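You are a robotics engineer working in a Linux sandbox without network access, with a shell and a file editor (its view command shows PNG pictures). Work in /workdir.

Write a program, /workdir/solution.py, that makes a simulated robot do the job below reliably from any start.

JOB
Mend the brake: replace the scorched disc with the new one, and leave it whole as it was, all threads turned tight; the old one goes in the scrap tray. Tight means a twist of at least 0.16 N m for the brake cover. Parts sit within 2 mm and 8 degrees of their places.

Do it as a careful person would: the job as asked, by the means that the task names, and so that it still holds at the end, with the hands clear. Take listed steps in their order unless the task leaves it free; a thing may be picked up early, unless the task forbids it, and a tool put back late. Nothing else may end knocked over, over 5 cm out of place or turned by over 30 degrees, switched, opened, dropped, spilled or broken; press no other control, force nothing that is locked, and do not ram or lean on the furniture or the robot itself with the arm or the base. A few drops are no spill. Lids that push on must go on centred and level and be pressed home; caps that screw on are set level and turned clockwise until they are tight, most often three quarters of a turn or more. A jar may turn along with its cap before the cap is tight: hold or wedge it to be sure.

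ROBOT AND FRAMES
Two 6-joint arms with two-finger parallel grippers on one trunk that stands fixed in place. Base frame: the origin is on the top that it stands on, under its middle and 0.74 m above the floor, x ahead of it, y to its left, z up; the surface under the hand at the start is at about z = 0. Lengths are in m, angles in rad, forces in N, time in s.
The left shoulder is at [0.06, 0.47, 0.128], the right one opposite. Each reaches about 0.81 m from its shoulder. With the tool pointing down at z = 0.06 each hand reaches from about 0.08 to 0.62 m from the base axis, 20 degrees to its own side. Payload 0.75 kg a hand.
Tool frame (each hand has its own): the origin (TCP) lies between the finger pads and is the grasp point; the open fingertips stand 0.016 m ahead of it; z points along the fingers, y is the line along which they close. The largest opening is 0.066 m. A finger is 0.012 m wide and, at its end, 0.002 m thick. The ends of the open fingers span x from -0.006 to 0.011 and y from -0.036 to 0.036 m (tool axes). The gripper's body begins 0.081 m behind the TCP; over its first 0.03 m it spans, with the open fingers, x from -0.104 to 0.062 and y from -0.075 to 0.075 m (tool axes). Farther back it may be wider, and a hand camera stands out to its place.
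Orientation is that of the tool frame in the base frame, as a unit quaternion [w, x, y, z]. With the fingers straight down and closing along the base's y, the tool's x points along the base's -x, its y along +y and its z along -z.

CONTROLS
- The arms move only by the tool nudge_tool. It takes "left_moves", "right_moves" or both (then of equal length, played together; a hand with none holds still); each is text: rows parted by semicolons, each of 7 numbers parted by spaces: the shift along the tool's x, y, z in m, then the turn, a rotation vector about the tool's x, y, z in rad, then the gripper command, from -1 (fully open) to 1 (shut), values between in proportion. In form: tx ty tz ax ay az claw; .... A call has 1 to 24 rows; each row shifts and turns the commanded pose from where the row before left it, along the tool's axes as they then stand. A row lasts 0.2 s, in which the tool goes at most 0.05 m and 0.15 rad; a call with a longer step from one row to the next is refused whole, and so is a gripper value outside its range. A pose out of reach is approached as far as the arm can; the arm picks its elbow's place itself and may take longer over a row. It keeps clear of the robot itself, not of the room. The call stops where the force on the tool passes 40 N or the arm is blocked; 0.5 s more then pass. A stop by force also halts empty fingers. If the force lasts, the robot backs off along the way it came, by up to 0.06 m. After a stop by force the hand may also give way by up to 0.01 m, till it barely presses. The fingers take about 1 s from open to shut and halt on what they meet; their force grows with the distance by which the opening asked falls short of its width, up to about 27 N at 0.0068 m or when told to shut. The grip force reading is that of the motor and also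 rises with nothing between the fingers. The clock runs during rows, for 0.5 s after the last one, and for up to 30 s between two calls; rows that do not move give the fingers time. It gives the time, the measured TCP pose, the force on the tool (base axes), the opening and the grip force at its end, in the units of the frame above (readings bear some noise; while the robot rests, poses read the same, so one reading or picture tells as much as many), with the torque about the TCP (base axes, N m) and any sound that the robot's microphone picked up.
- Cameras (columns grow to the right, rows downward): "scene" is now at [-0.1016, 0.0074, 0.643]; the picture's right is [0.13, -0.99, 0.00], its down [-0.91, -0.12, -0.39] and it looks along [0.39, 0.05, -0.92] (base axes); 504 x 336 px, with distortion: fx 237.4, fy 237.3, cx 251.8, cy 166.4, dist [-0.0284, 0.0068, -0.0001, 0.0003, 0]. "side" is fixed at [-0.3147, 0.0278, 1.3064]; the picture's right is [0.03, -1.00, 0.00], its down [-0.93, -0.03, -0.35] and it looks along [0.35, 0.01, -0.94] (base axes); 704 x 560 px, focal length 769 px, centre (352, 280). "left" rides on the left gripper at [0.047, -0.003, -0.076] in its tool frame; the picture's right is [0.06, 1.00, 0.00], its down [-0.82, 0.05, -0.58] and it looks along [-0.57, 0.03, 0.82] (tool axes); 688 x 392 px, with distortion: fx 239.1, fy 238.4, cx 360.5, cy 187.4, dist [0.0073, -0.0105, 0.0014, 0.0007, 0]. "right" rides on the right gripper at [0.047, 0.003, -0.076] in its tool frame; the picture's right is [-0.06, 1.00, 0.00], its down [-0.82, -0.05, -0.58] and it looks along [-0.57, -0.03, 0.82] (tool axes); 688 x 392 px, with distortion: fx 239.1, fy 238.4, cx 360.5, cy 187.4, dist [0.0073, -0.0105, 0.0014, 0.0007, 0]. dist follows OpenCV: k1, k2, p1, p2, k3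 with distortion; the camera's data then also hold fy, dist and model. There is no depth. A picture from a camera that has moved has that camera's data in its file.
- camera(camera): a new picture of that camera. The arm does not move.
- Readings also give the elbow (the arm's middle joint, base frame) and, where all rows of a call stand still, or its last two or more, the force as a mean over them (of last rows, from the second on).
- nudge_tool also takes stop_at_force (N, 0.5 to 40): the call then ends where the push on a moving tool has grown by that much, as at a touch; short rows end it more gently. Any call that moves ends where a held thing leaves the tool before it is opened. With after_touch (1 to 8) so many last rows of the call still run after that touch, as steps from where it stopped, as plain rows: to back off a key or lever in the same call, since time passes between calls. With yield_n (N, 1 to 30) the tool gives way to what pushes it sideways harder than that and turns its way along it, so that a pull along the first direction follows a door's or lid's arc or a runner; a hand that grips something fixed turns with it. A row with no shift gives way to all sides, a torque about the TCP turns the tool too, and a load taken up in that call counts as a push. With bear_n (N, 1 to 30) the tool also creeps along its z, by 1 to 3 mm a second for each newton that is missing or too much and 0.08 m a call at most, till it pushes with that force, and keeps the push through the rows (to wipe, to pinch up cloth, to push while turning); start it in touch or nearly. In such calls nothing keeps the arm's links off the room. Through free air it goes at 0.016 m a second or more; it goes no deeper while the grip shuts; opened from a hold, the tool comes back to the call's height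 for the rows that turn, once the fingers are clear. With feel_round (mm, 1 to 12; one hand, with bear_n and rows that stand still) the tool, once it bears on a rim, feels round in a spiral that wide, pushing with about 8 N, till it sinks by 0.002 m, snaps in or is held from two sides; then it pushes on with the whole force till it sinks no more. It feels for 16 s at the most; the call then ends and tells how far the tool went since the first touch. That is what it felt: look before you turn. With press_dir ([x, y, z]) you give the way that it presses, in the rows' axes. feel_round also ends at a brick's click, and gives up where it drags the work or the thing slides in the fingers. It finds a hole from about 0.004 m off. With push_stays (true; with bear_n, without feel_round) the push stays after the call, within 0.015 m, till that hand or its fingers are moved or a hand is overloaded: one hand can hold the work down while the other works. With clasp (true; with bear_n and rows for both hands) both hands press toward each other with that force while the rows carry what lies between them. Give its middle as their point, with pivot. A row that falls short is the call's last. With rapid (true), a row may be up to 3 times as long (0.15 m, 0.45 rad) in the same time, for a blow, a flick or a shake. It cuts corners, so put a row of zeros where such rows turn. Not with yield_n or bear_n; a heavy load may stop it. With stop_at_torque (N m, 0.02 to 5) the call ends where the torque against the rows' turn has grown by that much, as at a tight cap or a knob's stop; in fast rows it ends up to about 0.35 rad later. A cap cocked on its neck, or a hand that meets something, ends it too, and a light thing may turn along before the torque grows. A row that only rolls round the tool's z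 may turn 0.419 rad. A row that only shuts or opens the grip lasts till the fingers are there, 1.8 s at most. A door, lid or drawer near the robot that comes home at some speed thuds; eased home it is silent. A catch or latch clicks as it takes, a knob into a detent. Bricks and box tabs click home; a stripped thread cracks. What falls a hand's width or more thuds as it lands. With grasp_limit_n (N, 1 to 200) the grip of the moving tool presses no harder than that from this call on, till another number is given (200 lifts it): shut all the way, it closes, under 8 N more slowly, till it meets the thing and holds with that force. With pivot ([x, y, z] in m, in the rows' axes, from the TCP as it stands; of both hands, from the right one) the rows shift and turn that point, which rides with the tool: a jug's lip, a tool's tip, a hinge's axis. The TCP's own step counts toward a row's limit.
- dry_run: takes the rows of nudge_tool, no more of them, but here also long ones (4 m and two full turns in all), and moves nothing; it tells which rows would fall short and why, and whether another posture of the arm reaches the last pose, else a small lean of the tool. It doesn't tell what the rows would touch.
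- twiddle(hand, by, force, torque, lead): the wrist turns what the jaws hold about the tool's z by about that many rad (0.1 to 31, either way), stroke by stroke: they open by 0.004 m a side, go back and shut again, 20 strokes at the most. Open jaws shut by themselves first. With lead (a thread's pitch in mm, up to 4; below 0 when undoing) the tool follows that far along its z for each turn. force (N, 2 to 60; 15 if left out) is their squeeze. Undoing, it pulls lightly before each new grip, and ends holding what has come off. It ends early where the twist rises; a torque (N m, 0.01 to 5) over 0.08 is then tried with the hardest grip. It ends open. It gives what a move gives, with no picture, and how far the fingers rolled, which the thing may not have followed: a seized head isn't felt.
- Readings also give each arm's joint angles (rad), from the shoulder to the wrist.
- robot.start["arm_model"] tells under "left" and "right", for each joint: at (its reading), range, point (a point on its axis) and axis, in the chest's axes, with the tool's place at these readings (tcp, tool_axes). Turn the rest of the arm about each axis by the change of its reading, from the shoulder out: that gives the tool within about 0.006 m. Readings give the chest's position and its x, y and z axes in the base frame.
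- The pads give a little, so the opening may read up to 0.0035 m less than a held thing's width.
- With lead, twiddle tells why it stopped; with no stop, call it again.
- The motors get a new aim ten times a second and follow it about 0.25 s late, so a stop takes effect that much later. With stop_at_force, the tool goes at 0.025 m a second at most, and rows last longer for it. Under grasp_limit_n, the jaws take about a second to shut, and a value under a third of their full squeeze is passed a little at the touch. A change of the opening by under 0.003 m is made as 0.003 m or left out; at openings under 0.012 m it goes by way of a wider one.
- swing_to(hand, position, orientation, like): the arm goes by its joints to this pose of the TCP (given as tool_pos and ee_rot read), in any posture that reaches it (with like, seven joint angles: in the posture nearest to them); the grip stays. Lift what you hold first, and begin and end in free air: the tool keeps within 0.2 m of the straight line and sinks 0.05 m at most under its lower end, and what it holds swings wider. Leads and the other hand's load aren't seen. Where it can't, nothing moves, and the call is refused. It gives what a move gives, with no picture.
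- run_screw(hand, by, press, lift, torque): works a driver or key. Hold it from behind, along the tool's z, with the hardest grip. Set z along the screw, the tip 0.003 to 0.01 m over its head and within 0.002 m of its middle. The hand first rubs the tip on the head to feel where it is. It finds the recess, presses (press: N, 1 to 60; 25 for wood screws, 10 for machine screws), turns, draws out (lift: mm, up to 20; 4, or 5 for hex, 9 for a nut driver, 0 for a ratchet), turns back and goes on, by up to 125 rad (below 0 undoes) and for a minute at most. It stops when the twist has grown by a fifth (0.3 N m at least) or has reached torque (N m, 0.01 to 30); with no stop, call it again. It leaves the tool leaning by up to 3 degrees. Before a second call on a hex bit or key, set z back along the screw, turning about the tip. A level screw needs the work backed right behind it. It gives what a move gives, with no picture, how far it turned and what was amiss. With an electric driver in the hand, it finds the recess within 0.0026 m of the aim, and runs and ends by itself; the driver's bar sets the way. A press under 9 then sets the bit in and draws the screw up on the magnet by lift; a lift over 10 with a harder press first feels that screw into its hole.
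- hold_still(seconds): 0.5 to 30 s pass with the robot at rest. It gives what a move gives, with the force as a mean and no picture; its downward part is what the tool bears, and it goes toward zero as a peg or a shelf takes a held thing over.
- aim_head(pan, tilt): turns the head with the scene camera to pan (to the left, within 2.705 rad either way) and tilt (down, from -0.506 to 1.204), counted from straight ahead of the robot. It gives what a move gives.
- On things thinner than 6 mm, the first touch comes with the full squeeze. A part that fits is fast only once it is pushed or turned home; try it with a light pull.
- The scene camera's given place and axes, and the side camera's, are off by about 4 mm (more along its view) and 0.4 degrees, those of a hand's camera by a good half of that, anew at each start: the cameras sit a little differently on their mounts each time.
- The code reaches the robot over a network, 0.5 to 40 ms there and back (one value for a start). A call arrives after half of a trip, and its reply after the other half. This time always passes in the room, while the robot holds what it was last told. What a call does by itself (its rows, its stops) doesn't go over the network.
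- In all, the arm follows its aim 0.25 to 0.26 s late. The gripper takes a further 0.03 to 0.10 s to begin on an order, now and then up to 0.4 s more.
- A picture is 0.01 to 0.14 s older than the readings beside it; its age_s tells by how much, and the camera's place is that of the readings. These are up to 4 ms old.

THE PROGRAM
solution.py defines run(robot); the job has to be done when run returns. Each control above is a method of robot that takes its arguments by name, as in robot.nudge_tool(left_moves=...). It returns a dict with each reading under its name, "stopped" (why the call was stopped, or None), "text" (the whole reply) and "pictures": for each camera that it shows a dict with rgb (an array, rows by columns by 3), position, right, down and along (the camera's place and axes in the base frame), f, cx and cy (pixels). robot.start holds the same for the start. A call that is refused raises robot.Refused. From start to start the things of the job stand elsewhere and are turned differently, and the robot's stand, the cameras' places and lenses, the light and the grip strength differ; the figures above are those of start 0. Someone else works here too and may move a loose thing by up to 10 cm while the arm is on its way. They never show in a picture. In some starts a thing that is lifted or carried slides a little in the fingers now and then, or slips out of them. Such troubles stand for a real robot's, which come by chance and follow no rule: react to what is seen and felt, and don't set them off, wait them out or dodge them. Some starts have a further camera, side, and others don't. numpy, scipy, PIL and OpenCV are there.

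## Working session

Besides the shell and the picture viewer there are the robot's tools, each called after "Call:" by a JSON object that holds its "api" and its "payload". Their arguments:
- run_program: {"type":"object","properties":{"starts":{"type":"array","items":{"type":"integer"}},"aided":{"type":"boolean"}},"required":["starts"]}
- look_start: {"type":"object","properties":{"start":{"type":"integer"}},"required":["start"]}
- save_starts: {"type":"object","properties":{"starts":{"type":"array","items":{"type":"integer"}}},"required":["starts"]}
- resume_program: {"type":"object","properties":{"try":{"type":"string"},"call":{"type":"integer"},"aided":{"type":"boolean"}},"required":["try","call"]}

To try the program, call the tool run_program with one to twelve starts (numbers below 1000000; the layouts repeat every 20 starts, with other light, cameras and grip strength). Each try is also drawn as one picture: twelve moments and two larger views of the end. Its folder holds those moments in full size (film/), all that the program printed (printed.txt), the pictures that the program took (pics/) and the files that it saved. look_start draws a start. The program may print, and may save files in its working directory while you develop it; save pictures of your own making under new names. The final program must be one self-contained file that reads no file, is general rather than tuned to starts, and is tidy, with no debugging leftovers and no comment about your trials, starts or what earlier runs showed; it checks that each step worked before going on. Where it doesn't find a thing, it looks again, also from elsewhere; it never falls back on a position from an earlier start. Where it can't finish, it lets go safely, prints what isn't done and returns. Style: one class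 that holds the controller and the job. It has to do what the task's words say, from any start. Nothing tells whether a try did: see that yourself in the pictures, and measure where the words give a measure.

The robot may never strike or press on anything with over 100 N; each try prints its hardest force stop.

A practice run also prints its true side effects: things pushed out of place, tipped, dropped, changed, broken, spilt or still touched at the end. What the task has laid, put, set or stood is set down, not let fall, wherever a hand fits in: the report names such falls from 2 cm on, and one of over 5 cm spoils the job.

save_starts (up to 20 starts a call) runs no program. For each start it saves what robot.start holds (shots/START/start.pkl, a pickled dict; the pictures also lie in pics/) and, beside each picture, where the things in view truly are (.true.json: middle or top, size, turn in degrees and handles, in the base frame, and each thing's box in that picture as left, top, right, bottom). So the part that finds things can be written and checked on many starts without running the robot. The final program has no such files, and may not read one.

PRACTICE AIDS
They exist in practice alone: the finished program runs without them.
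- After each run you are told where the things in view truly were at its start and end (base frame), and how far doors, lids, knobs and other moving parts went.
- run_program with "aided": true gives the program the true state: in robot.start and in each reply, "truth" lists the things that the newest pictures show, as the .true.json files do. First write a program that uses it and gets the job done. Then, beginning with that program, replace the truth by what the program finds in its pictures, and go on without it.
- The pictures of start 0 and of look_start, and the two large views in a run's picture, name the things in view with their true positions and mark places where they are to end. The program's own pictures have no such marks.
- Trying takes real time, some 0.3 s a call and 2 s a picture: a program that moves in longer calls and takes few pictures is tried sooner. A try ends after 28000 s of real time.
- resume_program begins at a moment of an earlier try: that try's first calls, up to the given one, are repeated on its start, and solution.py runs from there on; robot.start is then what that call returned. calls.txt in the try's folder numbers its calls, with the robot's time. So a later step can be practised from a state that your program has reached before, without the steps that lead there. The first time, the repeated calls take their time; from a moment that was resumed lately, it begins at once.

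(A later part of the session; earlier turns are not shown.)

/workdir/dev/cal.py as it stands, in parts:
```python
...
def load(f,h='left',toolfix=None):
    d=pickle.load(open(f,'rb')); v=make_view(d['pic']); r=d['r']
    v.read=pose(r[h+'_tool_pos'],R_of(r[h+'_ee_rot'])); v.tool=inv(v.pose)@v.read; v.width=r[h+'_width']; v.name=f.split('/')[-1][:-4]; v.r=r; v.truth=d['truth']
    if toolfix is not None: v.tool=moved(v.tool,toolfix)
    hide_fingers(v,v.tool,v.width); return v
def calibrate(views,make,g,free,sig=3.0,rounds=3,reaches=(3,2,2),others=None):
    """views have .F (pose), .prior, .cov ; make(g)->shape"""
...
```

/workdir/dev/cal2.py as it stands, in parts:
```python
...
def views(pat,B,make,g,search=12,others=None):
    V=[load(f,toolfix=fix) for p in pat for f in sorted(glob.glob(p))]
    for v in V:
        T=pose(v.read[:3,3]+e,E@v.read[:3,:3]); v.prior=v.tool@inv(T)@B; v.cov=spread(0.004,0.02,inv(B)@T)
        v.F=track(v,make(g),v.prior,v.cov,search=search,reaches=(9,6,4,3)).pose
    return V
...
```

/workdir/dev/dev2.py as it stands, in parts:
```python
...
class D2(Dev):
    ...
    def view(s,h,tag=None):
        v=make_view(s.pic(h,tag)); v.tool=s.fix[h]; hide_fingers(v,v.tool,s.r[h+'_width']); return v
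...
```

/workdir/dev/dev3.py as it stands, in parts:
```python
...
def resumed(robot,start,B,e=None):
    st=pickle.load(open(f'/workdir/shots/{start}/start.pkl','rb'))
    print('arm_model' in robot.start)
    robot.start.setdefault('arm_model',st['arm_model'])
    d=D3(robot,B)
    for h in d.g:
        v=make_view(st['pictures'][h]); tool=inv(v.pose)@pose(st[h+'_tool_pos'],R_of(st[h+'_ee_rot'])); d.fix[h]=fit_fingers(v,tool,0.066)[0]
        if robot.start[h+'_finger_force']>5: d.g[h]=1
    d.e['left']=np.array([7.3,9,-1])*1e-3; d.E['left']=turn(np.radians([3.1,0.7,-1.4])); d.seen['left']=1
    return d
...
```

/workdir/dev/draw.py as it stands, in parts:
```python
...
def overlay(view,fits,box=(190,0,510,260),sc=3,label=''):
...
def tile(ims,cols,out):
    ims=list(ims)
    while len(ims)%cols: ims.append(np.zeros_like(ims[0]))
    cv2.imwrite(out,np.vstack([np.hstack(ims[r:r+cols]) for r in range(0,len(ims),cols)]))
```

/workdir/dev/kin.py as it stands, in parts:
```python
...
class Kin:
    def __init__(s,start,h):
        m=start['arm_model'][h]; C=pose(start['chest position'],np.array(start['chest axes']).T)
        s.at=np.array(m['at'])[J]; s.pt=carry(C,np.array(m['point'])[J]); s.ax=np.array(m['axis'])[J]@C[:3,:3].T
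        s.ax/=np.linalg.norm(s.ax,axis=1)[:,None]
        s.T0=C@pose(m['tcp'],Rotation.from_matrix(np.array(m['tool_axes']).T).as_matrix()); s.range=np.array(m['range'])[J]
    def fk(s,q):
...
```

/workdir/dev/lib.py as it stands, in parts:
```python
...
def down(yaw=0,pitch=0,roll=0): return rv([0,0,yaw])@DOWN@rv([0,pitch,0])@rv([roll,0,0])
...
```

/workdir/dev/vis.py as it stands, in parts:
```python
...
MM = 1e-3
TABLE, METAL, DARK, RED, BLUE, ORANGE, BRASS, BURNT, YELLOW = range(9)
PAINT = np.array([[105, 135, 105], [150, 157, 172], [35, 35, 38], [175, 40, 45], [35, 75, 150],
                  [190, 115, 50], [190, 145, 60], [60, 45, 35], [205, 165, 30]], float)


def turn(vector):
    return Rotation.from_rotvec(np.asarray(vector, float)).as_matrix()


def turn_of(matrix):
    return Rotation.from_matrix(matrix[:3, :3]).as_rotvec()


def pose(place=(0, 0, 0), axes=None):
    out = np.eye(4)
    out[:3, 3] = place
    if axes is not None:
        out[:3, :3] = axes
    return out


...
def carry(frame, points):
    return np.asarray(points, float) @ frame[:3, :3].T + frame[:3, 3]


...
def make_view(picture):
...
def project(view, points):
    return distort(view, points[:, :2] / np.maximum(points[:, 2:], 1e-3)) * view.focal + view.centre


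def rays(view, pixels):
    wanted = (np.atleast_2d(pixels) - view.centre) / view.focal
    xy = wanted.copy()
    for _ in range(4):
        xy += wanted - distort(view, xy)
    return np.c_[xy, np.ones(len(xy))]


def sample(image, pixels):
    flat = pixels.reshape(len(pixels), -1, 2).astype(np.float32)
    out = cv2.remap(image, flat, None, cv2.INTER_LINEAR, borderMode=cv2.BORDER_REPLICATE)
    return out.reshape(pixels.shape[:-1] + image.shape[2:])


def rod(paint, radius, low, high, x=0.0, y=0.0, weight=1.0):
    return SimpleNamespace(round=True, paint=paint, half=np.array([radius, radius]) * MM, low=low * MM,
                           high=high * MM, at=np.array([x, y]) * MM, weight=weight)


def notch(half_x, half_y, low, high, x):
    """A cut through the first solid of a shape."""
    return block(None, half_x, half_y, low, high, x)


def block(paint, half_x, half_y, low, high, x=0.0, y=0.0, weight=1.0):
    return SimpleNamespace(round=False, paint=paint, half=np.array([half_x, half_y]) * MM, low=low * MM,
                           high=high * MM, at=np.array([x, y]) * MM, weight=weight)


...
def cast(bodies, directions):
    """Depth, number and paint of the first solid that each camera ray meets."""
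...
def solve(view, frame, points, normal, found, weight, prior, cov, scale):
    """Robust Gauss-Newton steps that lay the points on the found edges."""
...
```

View /workdir/v/a.png

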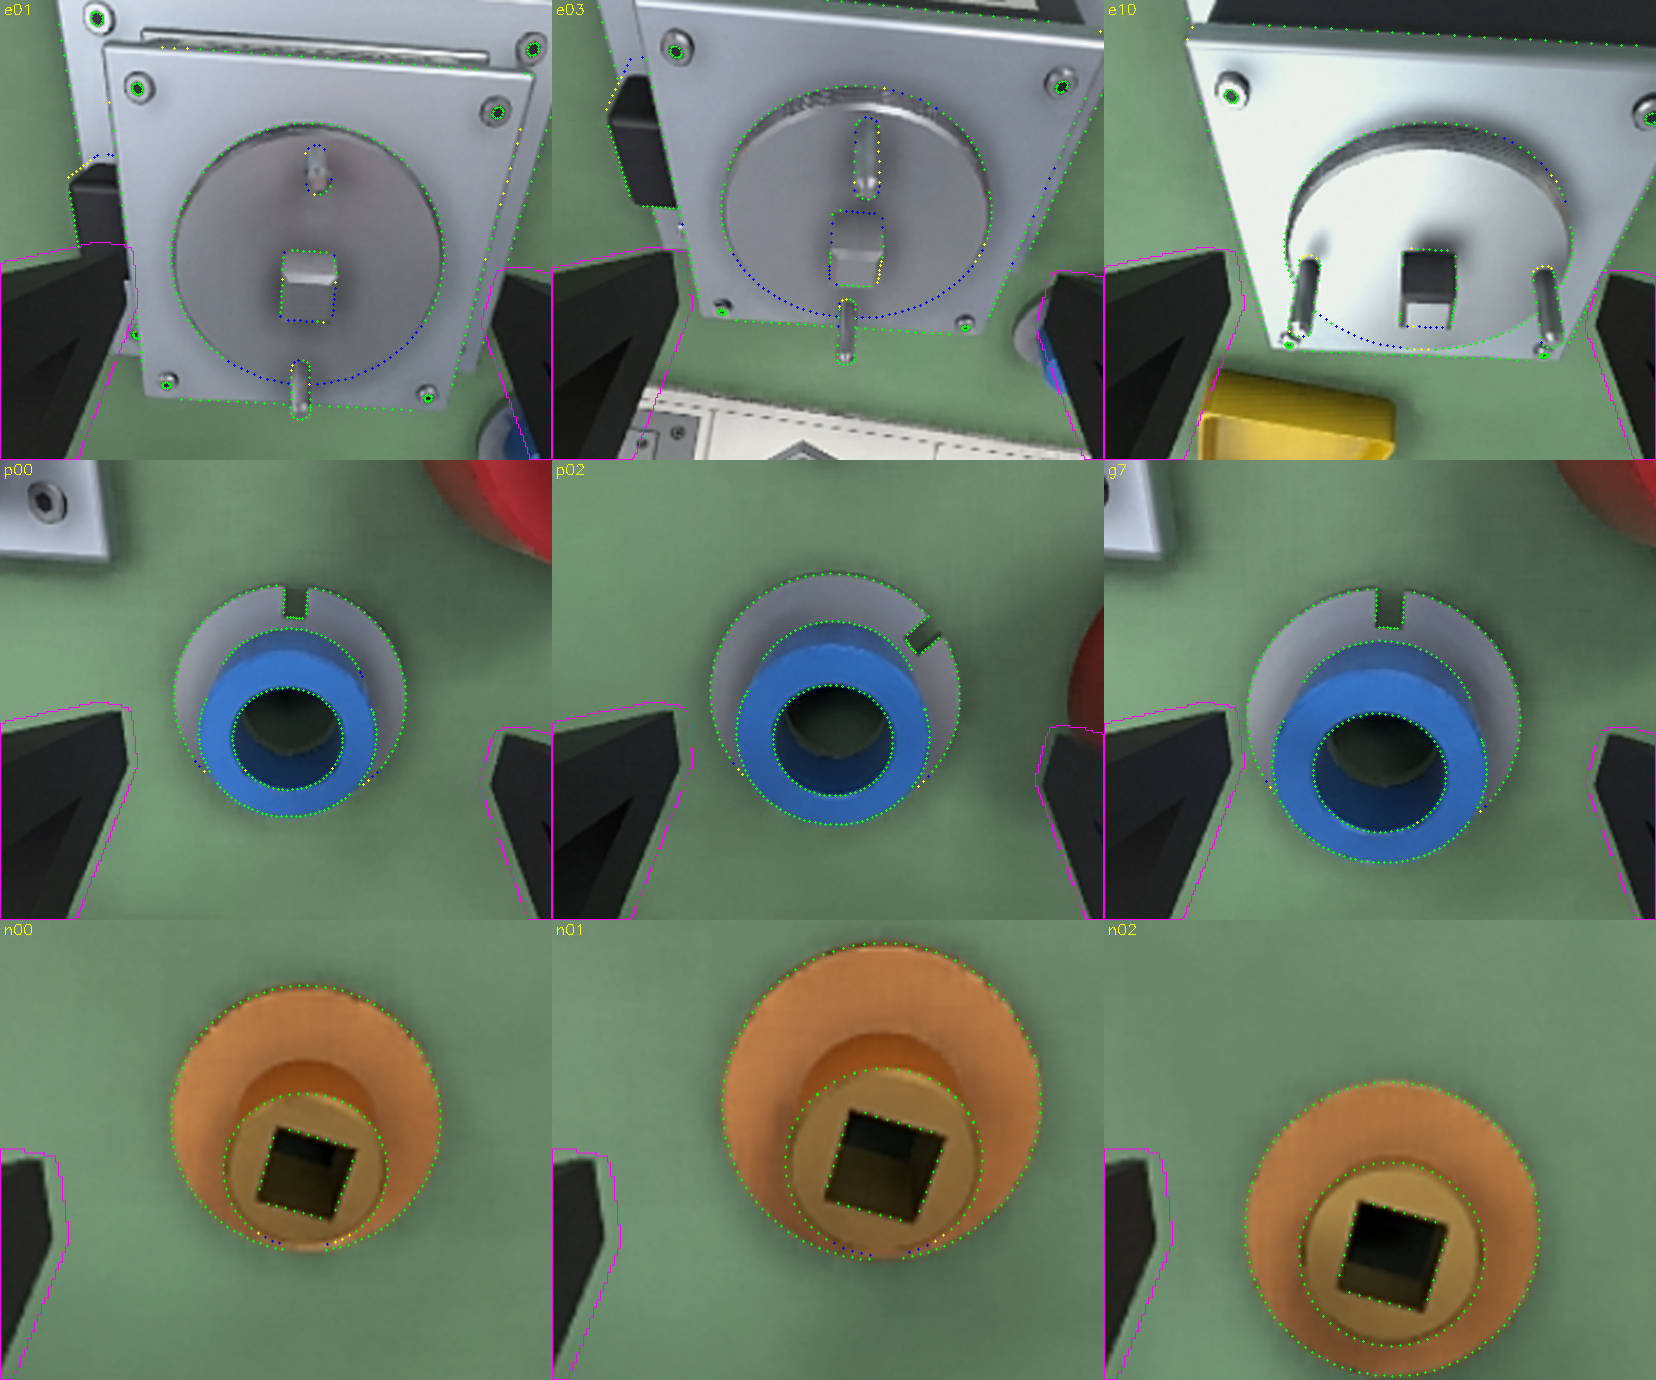

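```bash
cd /workdir; cat > dev/cal4.py <<'E'
from cal2 import *
def housing():
    s=[block(METAL,60,70,8.6,8.65),block(DARK,44,44,8.65,46,weight=0),block(METAL,45.3,45.3,46,54,weight=0.2),block(DARK,13.8,11.6,12,39.8,0,-51.6,weight=0.3)]
    for i in (-1,1):
        for j in (-1,1):
            s+=[rod(DARK,1.5,12.75,12.8,i*48.25,j*58.3),rod(METAL,3.8,8.65,12.75,i*48.25,j*58.3,weight=0)]
            s+=[rod(DARK,1.1,56.9,56.95,i*38.25,j*38.25),rod(METAL,3.2,54,56.9,i*38.25,j*38.25,weight=0)]
    return s
H=housing()
def mm(g):
    G=SimpleNamespace(**g); return H+[rod(METAL,G.R,65+G.fz-0.05,65+G.fz,weight=0.2),rod(BLUE,G.r,65+G.fz,65+G.z,G.x,G.y),rod(DARK,G.ri,65+G.z,65+G.z+0.05,G.x,G.y,weight=0.5)]
g=dict(R=32.3,fz=6,r=22,z=28,ri=13.6,x=0,y=0)
V=views(['runs/009_start0/m*.pkl'],B,mm,g)
g=calibrate(V,mm,g,list(g),reaches=(4,3),rounds=3); g=calibrate(V,mm,g,list(g),rounds=3)
ims=[overlay(V[k],[V[k].fit],sc=2.3,box=(230,20,470,220),label=V[k].name) for k in (1,3,10)]
def ms(g):
    G=SimpleNamespace(**g); return H+[rod(METAL,33.4,54,60,weight=0.3),rod(BURNT,G.R,61+G.f0,61+G.fz,G.x,G.y),rod(BURNT,G.r,61+G.fz,61+G.z,G.x,G.y)]
g=dict(R=23,f0=0,fz=4,r=12.5,z=21,x=0,y=0)
V=views(['runs/010_start0/s0*.pkl','runs/010_start0/s1*.pkl'],B,ms,g)
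g=calibrate(V,ms,g,list(g),reaches=(4,3),rounds=3); g=calibrate(V,ms,g,list(g),rounds=3)
ims+=[overlay(V[k],[V[k].fit],sc=2.3,box=(230,20,470,220),label=V[k].name) for k in (1,3,10)]
def mc(g):
    G=SimpleNamespace(**g); return H+[rod(RED,G.R,54+G.z0,54+G.z1),rod(RED,G.r,54+G.z1,54+G.z2)]
g=dict(R=36.8,z0=0.1,z1=45.2,r=21.3,z2=63.6)
V=views(['runs/003_start0/v*.pkl','runs/004_start0/a[01].pkl','runs/005_start0/a[01].pkl'],B,mc,g,search=20)
g=calibrate(V,mc,g,list(g),reaches=(4,3),rounds=3); g=calibrate(V,mc,g,list(g),rounds=3)
ims+=[overlay(V[k],[V[k].fit],sc=2.3,box=(230,20,470,220),label=V[k].name) for k in (1,3,-1)]
tile(ims,3,'v/a.png')
E
time python3 dev/cal4.py
```

```text
R=32.27(0.05) fz=6.47(0.10) r=21.94(0.02) z=27.33(0.08) ri=13.57(0.02) x=-0.26(0.04) y=0.36(0.04)
score [0.94 0.95 0.97 0.94 0.95 0.94 0.93 0.94 0.97 0.92 0.95 0.95] rms 0.433
R=32.29(0.05) fz=6.50(0.10) r=21.95(0.02) z=27.32(0.08) ri=13.57(0.02) x=-0.27(0.04) y=0.37(0.04)
score [0.95 0.95 0.97 0.94 0.95 0.94 0.92 0.95 0.97 0.92 0.95 0.95] rms 0.422
R=23.05(0.03) f0=0.26(0.10) fz=3.65(0.10) r=12.44(0.11) z=20.20(0.15) x=-0.37(0.03) y=0.36(0.03)
score [0.98 0.94 0.96 0.92 0.95 0.95 0.96 0.97 0.97 0.93 0.96 0.96] rms 0.364
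R=23.05(0.03) f0=0.27(0.10) fz=3.65(0.10) r=12.43(0.11) z=20.20(0.15) x=-0.38(0.03) y=0.36(0.03)
score [0.98 0.94 0.96 0.92 0.96 0.95 0.97 0.97 0.97 0.93 0.96 0.96] rms 0.351
R=36.87(0.03) z0=1.00(0.19) z1=44.65(0.11) r=21.08(0.20) z2=63.35(0.22)
score [0.99 0.97 0.98 0.97 0.97 0.97 0.99 0.98 1.   0.97 0.98 0.99 0.96 0.96 0.94] rms 0.35
R=36.87(0.03) z0=1.00(0.19) z1=44.64(0.11) r=21.06(0.20) z2=63.36(0.23)
score [0.99 0.97 0.98 0.97 0.97 0.97 0.99 0.98 1.   0.97 0.99 0.99 0.96 0.96 0.94] rms 0.343
real	0m16.825s
user	0m16.577s
sys	0m0.468s
```

View /workdir/v/a.png

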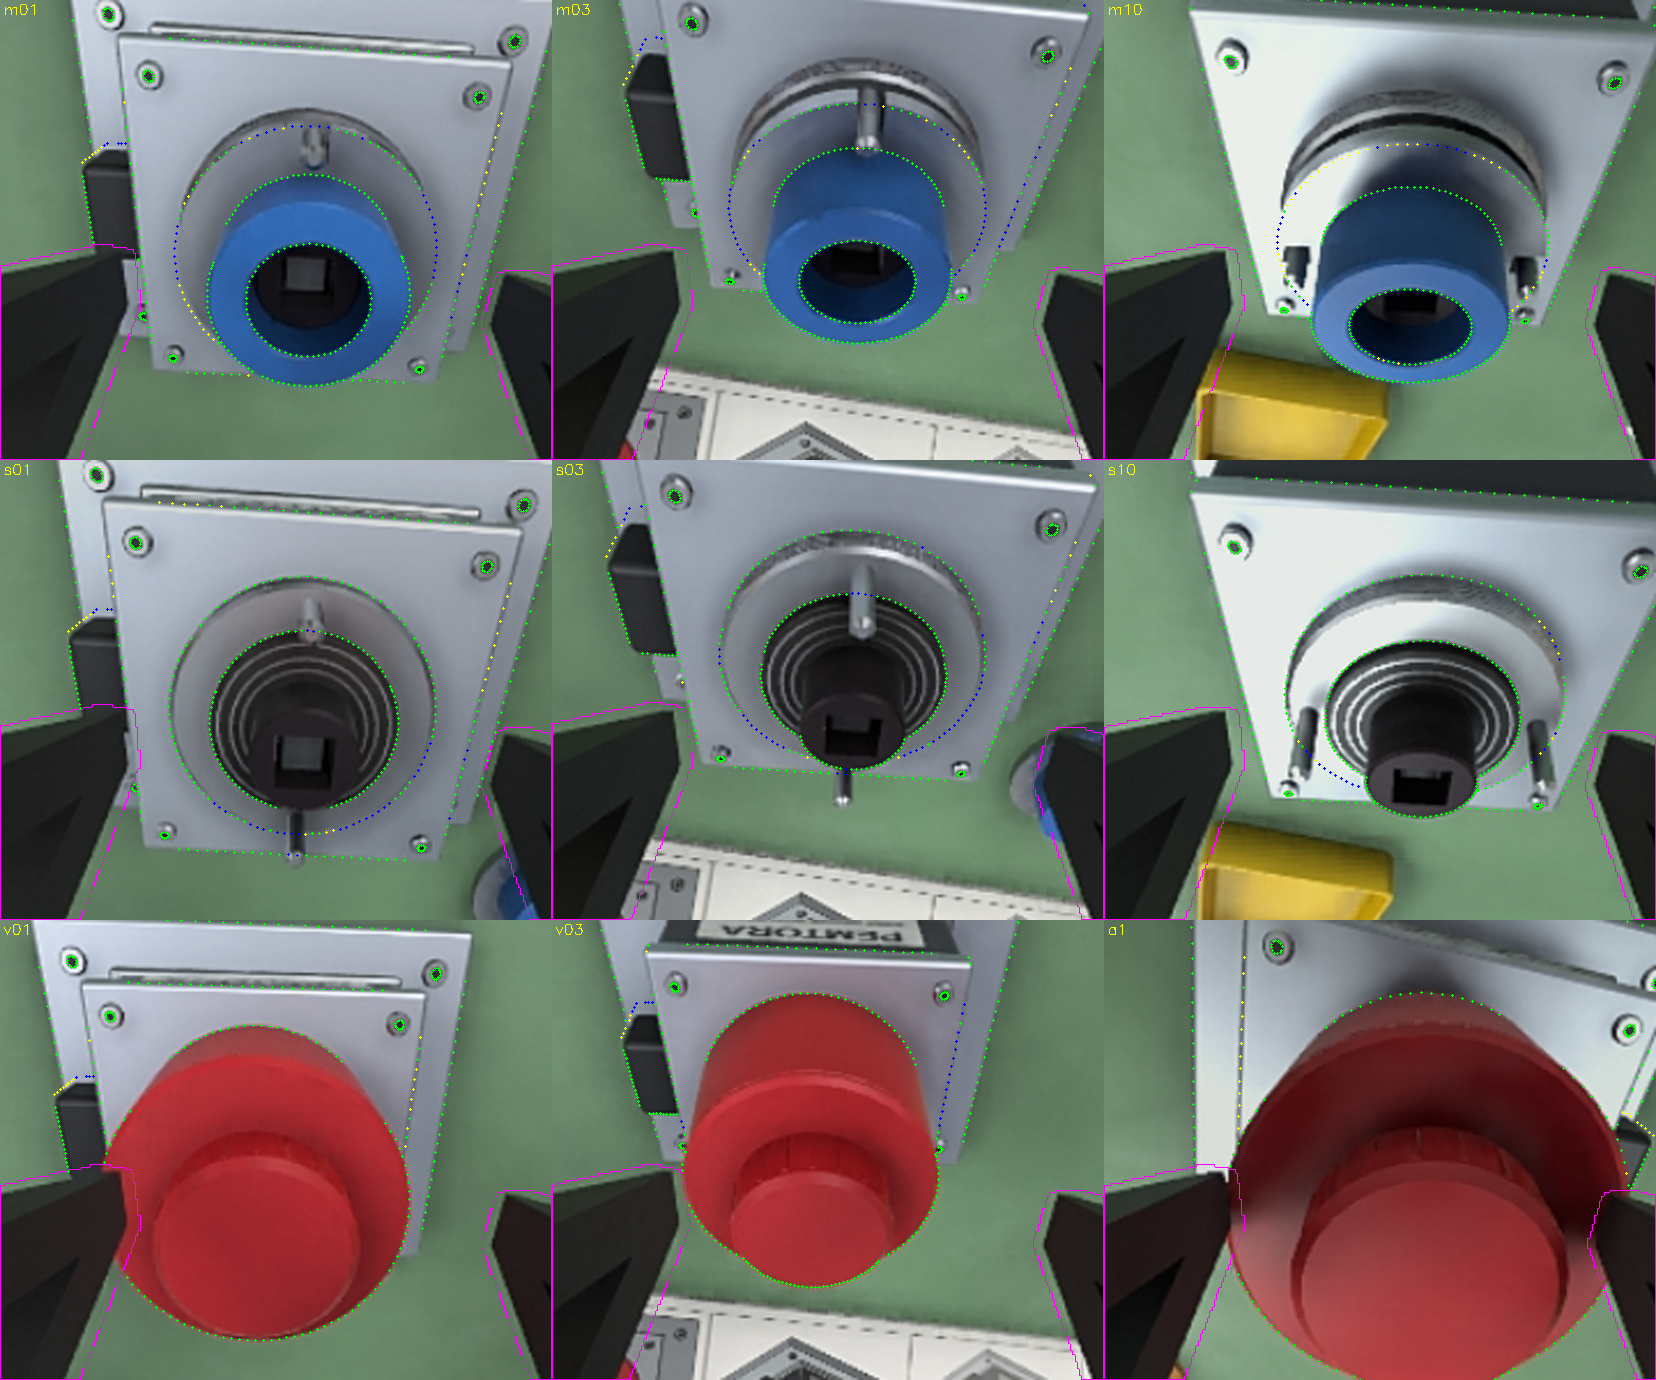

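```bash
mkdir -p /workdir/src && cd /workdir && cp dev/vis.py src/a_vis.py && python3 - <<'E'
s=open('src/a_vis.py').read()
s=s.replace('''def notch(half_x, half_y, low, high, x):
    """A cut through the first solid of a shape."""
    return block(None, half_x, half_y, low, high, x)


''','')
s=s.replace('''def block(paint, half_x, half_y, low, high, x=0.0, y=0.0, weight=1.0):
''','''def block(paint, half_x, half_y, low, high, x=0.0, y=0.0, weight=1.0):
    """A box in mm; with no paint it is a cut through the first solid of its shape."""
''')
open('src/a_vis.py','w').write(s)
E
cat > src/b_things.py <<'E'


# The things of the job

def level(spot):
    """The upright frame at x, y, z and yaw."""
    return pose(spot[:3], turn([0, 0, spot[3]]))


def yaw_of(frame):
    return np.arctan2(frame[1, 0], frame[0, 0])


def lean_of(frame):
    return np.arccos(np.clip(frame[2, 2], -1, 1))


def wrap(angle, period=2 * np.pi):
    return (angle + period / 2) % period - period / 2


def thing(name, shape, bulk, paint, radius, height, **more):
    return SimpleNamespace(name=name, shape=shape, bulk=bulk or [rod(paint, radius, 0, height)], paint=paint,
                           radius=radius * MM, height=height * MM, pose=None, site="table", **more)


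def part(name, shape, paint, radius, height, width, hold, seat, entry, period=0.0, key=None):
    """`width` is the jaws' reading on it and `hold` the TCP's height over its foot. On the brake the
    foot lies at `seat` and is guided from `entry` down. `key` is the ring on which its dark slots show:
    radius, height, angle and half angle."""
    return thing(name, shape, None, paint, radius, height, width=width * MM, hold=hold * MM, seat=seat * MM,
                 entry=entry * MM, period=period, key=key)


def housing_shape():
    shape = [block(METAL, 60, 70, 8.6, 8.65), block(DARK, 44, 44, 8.65, 46, weight=0),
             block(METAL, 45.3, 45.3, 46, 54, weight=0.2), block(DARK, 13.8, 11.6, 12, 39.8, y=-51.6, weight=0.3),
             rod(METAL, 33.4, 54, 60, weight=0.3), block(METAL, 6, 6, 60, 73.3, weight=0.3)]
    for i in (-1, 1):
        shape.append(rod(METAL, 2.4, 60, 80, x=27.7 * i, weight=0.2))
        for j in (-1, 1):
            for x, y, low, high, head, socket in ((48.25, 58.3, 8.65, 12.75, 3.8, 1.5),
                                                  (38.25, 38.25, 54, 56.9, 3.2, 1.1)):
                shape += [rod(METAL, head, low, high, i * x, j * y, weight=0),
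                          rod(DARK, socket, high, high + 0.05, i * x, j * y)]
    return shape


def make_things():
    return [
        thing("brake", housing_shape(), [block(METAL, 60, 70, 0, 13), block(METAL, 46, 55, 0, 57, y=-9),
                                         rod(METAL, 33, 0, 80)], METAL, 90, 80),
        thing("tray", [block(YELLOW, 69, 49, 2, 28)], [block(YELLOW, 70, 50, 0, 28)], YELLOW, 66, 28,
              period=np.pi, key=None),
        thing("leaflet", [block(METAL, 60, 212, 0, 300, x=60)], [block(METAL, 60, 212, 0, 300, x=60)], METAL, 0, 0),
        part("cover", [rod(RED, 36.87, 0.6, 44.65), rod(RED, 21.1, 44.65, 63.35)], RED, 37, 64, 42.5, 67.5, 54, 93),
        part("magnet", [rod(METAL, 32.3, 6.35, 6.4), rod(BLUE, 21.95, 6.4, 27.5),
                        rod(DARK, 13.6, 27.5, 27.55, weight=0.5)]
             + [block(None, 3.85, 2.9, 6.3, 6.45, x=28.55 * i, weight=3) for i in (-1, 1)],
             BLUE, 32.5, 28, 43.5, 27, 65, 82, np.pi, (28.5 * MM, 6.4 * MM, 0.0, 0.1)),
        part("scorched disc", [rod(BURNT, 23, 0.3, 3.65), rod(BURNT, 12.5, 3.65, 20.4)],
             BURNT, 23, 21, 23.7, 23, 61, 80),
        part("new disc", [rod(ORANGE, 23, 0.6, 3.6), rod(ORANGE, 12.6, 3.6, 20.6),
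                          rod(BRASS, 12.6, 20.6, 20.65, weight=0.5), block(DARK, 6.3, 6.3, 20.65, 20.7, weight=2)],
             ORANGE, 23, 21, 23.7, 23, 61, 80, np.pi / 2, (7.4 * MM, 20.7 * MM, np.pi / 4, 0.23))]


def paint_mask(view, paint):
    red, green, blue = cv2.split(view.soft)
    if paint == TABLE:
        mask = (green > 1.1 * red) & (green > 1.06 * blue) & (green > 45)
    elif paint == RED:
        mask = (red > 1.9 * green) & (red > 1.7 * blue) & (green < 1.3 * blue) & (red > 45)
    elif paint == BLUE:
        mask = (blue > 1.7 * red) & (blue > 1.25 * green) & (blue > 50)
    elif paint == BURNT:
        mask = (np.maximum(green, blue) < 85) & (green < 1.12 * red) & (red < 1.6 * green)
    else:
        mask = (red > 1.05 * green) & (green > 1.4 * blue) & (red > 1.8 * blue) & (red > 70)
    return (mask & (view.hidden == 0)).astype(np.uint8)


def on_plane(view, pixels, height):
    """Where the rays of the pixels meet a level plane; rays that don't fall end far away."""
    ways = rays(view, pixels) @ view.pose[:3, :3].T
    return view.pose[:3, 3] + ways * ((height - view.pose[2, 3]) / np.minimum(ways[:, 2:], -0.05))


def patches(view, mask, height):
    """Each patch of the mask as its outline on a level plane, with its area there."""
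    found = []
    for line in cv2.findContours(mask, cv2.RETR_EXTERNAL, cv2.CHAIN_APPROX_NONE)[0]:
        if len(line) >= 14:
            hull = cv2.convexHull(on_plane(view, line[:, 0].astype(float), height)[:, :2].astype(np.float32))
            found.append((hull[:, 0], cv2.contourArea(hull)))
    return found


def find_leaflet(view):
    """The frame of the leaflet's leaning face, at the middle of its foot."""
    red, green, blue = cv2.split(view.soft)
    paper = ((np.minimum(red, green) > 165) & (red > 0.98 * blue) & (green < 1.06 * red)).astype(np.uint8)
    paper = cv2.morphologyEx(paper, cv2.MORPH_CLOSE, np.ones((3, 3), np.uint8))
    sheets = [(area, hull) for hull, area in patches(view, paper, 0.0)
              if area > 0.04 and 0.1 < hull[:, 0].min() < 0.7]
    if not sheets:
        return None
    hull = max(sheets, key=lambda sheet: sheet[0])[1]
    corners = cv2.approxPolyDP(hull, 0.015, True)[:, 0].astype(float)
    ends = np.stack([corners, np.roll(corners, -1, 0)], 1)
    sides = ends[:, 1] - ends[:, 0]
    across = (np.abs(sides[:, 1]) > 0.2) & (np.abs(sides[:, 1]) > np.abs(sides[:, 0]))
    if not across.any():
        return None
    foot = np.argmin(np.where(across, ends[:, :, 0].mean(1), np.inf))
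    yaw = -np.arctan(sides[foot, 0] / sides[foot, 1])
    return level([*ends[foot].mean(0), 0, yaw]) @ pose(axes=turn([0, LEAFLET_LEAN, 0]))


def key_turn(view, item, frame):
    """The turn about its axis that lays a part's slots on the dark places of the picture."""
    radius, height, phase, half = item.key
    angle = np.radians(np.arange(360.0))
    ring = carry(frame, np.c_[radius * np.cos(angle), radius * np.sin(angle), np.full(360, height)])
    pixels = project(view, ring)
    shown = cast([(item.shape, frame)], ring / ring[:, 2:])[0] > ring[:, 2] - 0.002
    shown &= sample(view.hidden, pixels)[:] == 0
    light = np.where(shown, np.log(sample(view.soft, pixels).mean(1) + 10), np.nan)
    flank = int(round(np.degrees(1.8 * half)))
    dip = np.nan_to_num(np.minimum(np.roll(light, flank), np.roll(light, -flank)) - light).clip(0)
    dip = dip.reshape(round(2 * np.pi / item.period), -1).sum(0)
    dip = sum(np.roll(dip, k) for k in range(-flank // 2 + 1, flank // 2 + 1))
    return wrap(angle[dip.argmax()] - phase, item.period)


def gap_to(solid, points):
    """Signed distance of the points from a solid."""
    flat = np.abs(points[:, :2] - solid.at)
    flat = np.hypot(*flat.T)[:, None] - solid.half[0] if solid.round else flat - solid.half
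    gaps = np.c_[flat, points[:, 2] - solid.high]
    return np.linalg.norm(gaps.clip(0), axis=1) + gaps.max(1).clip(max=0)


def hand_balls(width):
    """Centres and radii of balls that fill the hand, in the tool frame."""
    balls = [[0, side * (width / 2 + out), z, size] for side in (-1, 1)
             for out, z, size in ((0.002, 0.011, 0.006), (0.007, -0.002, 0.009), (0.012, -0.02, 0.015),
                                  (0.016, -0.042, 0.022), (0.016, -0.066, 0.024))]
    balls += [[x, y, -0.096, 0.015] for x in (-0.089, -0.045, 0.0, 0.047) for y in (-0.06, 0, 0.06)]
    return np.array(balls + [[0.052, 0, -0.085, 0.02]])


# Kinematics

def make_arm(start, name):
    model = start["arm_model"][name]
    chest = pose(start["chest position"], np.array(start["chest axes"]).T)
    points = carry(chest, np.array(model["point"])[JOINTS])
    axes = np.array(model["axis"])[JOINTS] @ chest[:3, :3].T
    home = chest @ pose(model["tcp"], Rotation.from_matrix(np.array(model["tool_axes"]).T).as_matrix())
    links = np.linalg.norm(np.diff([points[1], points[2], points[4], home[:3, 3]], axis=0), axis=1)
    return SimpleNamespace(
        name=name, side=np.sign(points[0, 1]), rest=np.array(model["at"])[JOINTS], points=points, home=home,
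        axes=axes / np.linalg.norm(axes, axis=1, keepdims=True), span=links[0] + links[1], hand=links[2],
        play=np.zeros(6), claw=-1.0, mount=None, shift=np.zeros(3), twist=np.eye(3), errors={}, load=None, grip=None)


def forward(arm, joints):
    """The tool's pose and its Jacobian."""
    frame, points, axes = np.eye(4), [], []
    for axis, point, angle in zip(arm.axes, arm.points, joints - arm.rest):
        axes.append(frame[:3, :3] @ axis)
        points.append(carry(frame, point))
        spin = turn(axis * angle)
        frame = frame @ pose(point - spin @ point, spin)
    frame = frame @ arm.home
    return frame, np.vstack([np.cross(axes, frame[:3, 3] - np.array(points)).T, np.transpose(axes)])


def inverse(arm, target, joints):
    joints = np.array(joints, float)
    for _ in range(30):
        frame, jac = forward(arm, joints)
        miss = np.r_[target[:3, 3] - frame[:3, 3], turn_of(target[:3, :3] @ frame[:3, :3].T)]
        if np.abs(miss).max() < 1e-6:
            break
        step = np.linalg.solve(jac.T @ jac + 1e-5 * np.eye(6), jac.T @ miss)
        joints += step * min(1.0, 0.4 / np.abs(step).max())
    return joints


def reach_left(arm, spots):
    """How far hand spots (x, y, z, yaw) are from the limits of reach and of the wrist's roll, in m."""
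    off = spots[:, :3] - arm.points[1]
    flat = np.hypot(off[:, 0], off[:, 1])
    roll = np.abs(spots[:, 3] - np.arctan2(off[:, 1], off[:, 0]))
    return np.min([arm.span - np.hypot(flat, off[:, 2] + arm.hand), flat - 0.14, (ROLL_LIMIT - roll) * 0.25], axis=0)
E
python3 - <<'E'
s=open('/workdir/src/a_vis.py').read()
s=s.replace('''[205, 165, 30]], float)
''','''[205, 165, 30]], float)
DOWN = np.diag([-1.0, 1, -1, 1])
JOINTS = [0, 1, 3, 4, 5, 6]
SLACK = np.array([4, 13, 10, 3.5, 2.5, 3.5]) * 1e-3
ROLL_LIMIT = 3.0
OPENING = 0.066
LEAFLET_LEAN = np.radians(26)
''')
open('/workdir/src/a_vis.py','w').write(s)
E
cat > dev/t_scene.py <<'E'
import pickle,glob,json,time
exec(open('/workdir/src/a_vis.py').read()+open('/workdir/src/b_things.py').read())
np.set_printoptions(precision=3,suppress=True,linewidth=160)
TH=make_things()
for s in range(20):
    d=pickle.load(open(glob.glob(f'/workdir/runs/01[23]_start{s}/sc.pkl')[0],'rb')); v=make_view(d['pic']); T={t['name']:t for t in d['truth']}
    L=find_leaflet(v); t=T.get('brake leaflet')
    if t is None: print(s,'no truth',L[:2,3]); continue
    yaw=np.radians(t['yaw']+90); foot=np.array(t['centre'][:2])-0.0965*np.array([np.cos(yaw),np.sin(yaw)])
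    out=f'{s} L '+('None' if L is None else f'{((L[:2,3]-foot)*1000).round()} {np.degrees(yaw_of(L)-yaw):.1f}')
    for p,h in ((RED,0.1),(ORANGE,0.01),(BLUE,0.02),(BURNT,0.01)):
        out+=f' | '+' '.join(f'{hull.mean(0).round(2)}:{np.sqrt(a/np.pi)*1000:.0f}' for hull,a in patches(v,paint_mask(v,p),h) if 0.012<np.sqrt(a/np.pi)<0.12 and abs(hull.mean(0)[1])<0.4 and -0.1<hull.mean(0)[0]<foot[0]+0.03)
    print(out)
E
python3 dev/t_scene.py
```

```text
0 L [11.  0.] -0.9 | [0.19 0.05]:40 [ 0.36 -0.06]:30 [0.42 0.05]:26 | [0.06 0.17]:21 [ 0.14 -0.14]:71 |  | [-0.01  0.  ]:96 [0.22 0.01]:14
1 L [7. 2.] 0.6 | [0.23 0.02]:41 [0.42 0.24]:16 [ 0.43 -0.02]:31 [0.45 0.11]:27 | [ 0.17 -0.16]:72 [0.28 0.14]:21 |  | [-0.01 -0.01]:85 [ 0.26 -0.03]:13
2 L [-0.  4.] -1.3 | [0.22 0.02]:41 [0.34 0.24]:15 [ 0.33 -0.01]:29 [0.36 0.12]:26 | [0.14 0.11]:20 [ 0.17 -0.11]:70 |  | [-0.02 -0.01]:102 [ 0.26 -0.03]:14
3 L [ 6. -3.] 1.0 | [0.18 0.05]:40 [ 0.35 -0.08]:31 [0.4  0.16]:17 [0.4  0.03]:27 | [ 0.17 -0.13]:71 [0.25 0.26]:21 |  | [0.01 0.01]:85 [0.21 0.01]:13
4 L [4. 1.] 1.0 | [ 0.18 -0.02]:40 [ 0.32 -0.14]:29 [0.34 0.1 ]:15 [ 0.35 -0.03]:25 | [ 0.11 -0.14]:70 [0.19 0.18]:21 |  | [-0.    0.02]:83 [ 0.08 -0.22]:15
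5 L [10. -2.] -0.8 | [ 0.14 -0.03]:40 [ 0.3  -0.08]:30 | [0.15 0.19]:21 [ 0.2  -0.29]:73 |  | [ 0.01 -0.01]:85 [ 0.16 -0.09]:15
6 L [11.  2.] 1.0 | [0.15 0.02]:39 [0.31 0.11]:15 [ 0.32 -0.13]:28 | [ 0.18 -0.2 ]:71 [0.22 0.18]:21 |  | [ 0.01 -0.01]:89 [ 0.17 -0.03]:18
7 L [6. 4.] -0.7 | [0.19 0.06]:40 [0.37 0.15]:15 [ 0.36 -0.1 ]:30 [0.39 0.02]:26 | [0.1  0.17]:20 [ 0.13 -0.11]:69 |  | [-0.04  0.01]:104 [0.21 0.02]:13
8 L [ 1. -1.] 0.2 | [0.14 0.02]:38 [0.27 0.13]:15 [ 0.3  -0.11]:28 [0.3  0.01]:25 | [ 0.09 -0.22]:69 [0.17 0.22]:21 |  | [-0.04  0.02]:93 [ 0.07 -0.31]:15
9 no truth [0.438 0.041]
10 L [1. 1.] -0.1 | [ 0.14 -0.03]:38 [ 0.28 -0.14]:28 [ 0.35 -0.02]:24 | [ 0.04 -0.13]:70 [0.09 0.12]:20 |  | [-0.01  0.01]:95
11 no truth [ 0.405 -0.002]
12 L [ 6. -6.] 1.6 | [0.14 0.05]:39 [0.31 0.26]:15 [0.31 0.  ]:29 [0.33 0.13]:25 | [0.13 0.17]:20 [ 0.12 -0.12]:70 |  | [-0.   -0.01]:100 [0.17 0.01]:13
13 L [ 7. -6.] 0.9 | [0.15 0.05]:39 [ 0.24 -0.17]:28 [0.26 0.07]:15 [ 0.27 -0.06]:24 | [0.14 0.27]:21 [ 0.14 -0.14]:71 |  | [-0.03 -0.01]:87 [0.16 0.01]:13
14 L [9. 5.] -0.1 | [0.23 0.02]:41 [ 0.35 -0.1 ]:29 [0.38 0.15]:15 | [0.06 0.13]:20 [ 0.25 -0.15]:72 |  | [-0.04 -0.  ]:106 [ 0.27 -0.03]:13
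15 L [-3. -7.] 0.1 | [ 0.14 -0.07]:38 [ 0.3  -0.29]:29 [ 0.34 -0.05]:15 [ 0.34 -0.18]:25 | [ 0.07 -0.23]:70 [0.2  0.09]:20 |  | [-0.06 -0.  ]:101
16 L [ 0. -5.] 1.1 | [ 0.14 -0.03]:38 [ 0.25 -0.05]:27 [0.29 0.2 ]:13 [0.28 0.07]:22 | [0.1 0.1]:20 [ 0.12 -0.22]:69 |  | [-0.04 -0.01]:92
17 L [7. 6.] 0.4 | [0.14 0.06]:39 [0.31 0.12]:14 [ 0.3  -0.13]:28 [ 0.32 -0.  ]:24 | [0.17 0.25]:20 [ 0.16 -0.11]:70 |  | [0.01 0.01]:91 [0.17 0.02]:13
18 L [1. 5.] 0.6 | [0.18 0.02]:40 [0.33 0.21]:16 [ 0.33 -0.04]:29 [0.35 0.08]:25 | [0.2 0.2]:21 [ 0.27 -0.23]:72 |  | [-0.02  0.  ]:84 [ 0.21 -0.03]:13
19 L [5. 3.] -0.6 | [0.18 0.02]:40 [0.32 0.23]:16 [ 0.35 -0.02]:29 [0.36 0.1 ]:25 | [ 0.07 -0.17]:70 [0.16 0.21]:20 |  | [-0.06 -0.01]:108 [ 0.21 -0.03]:12
```

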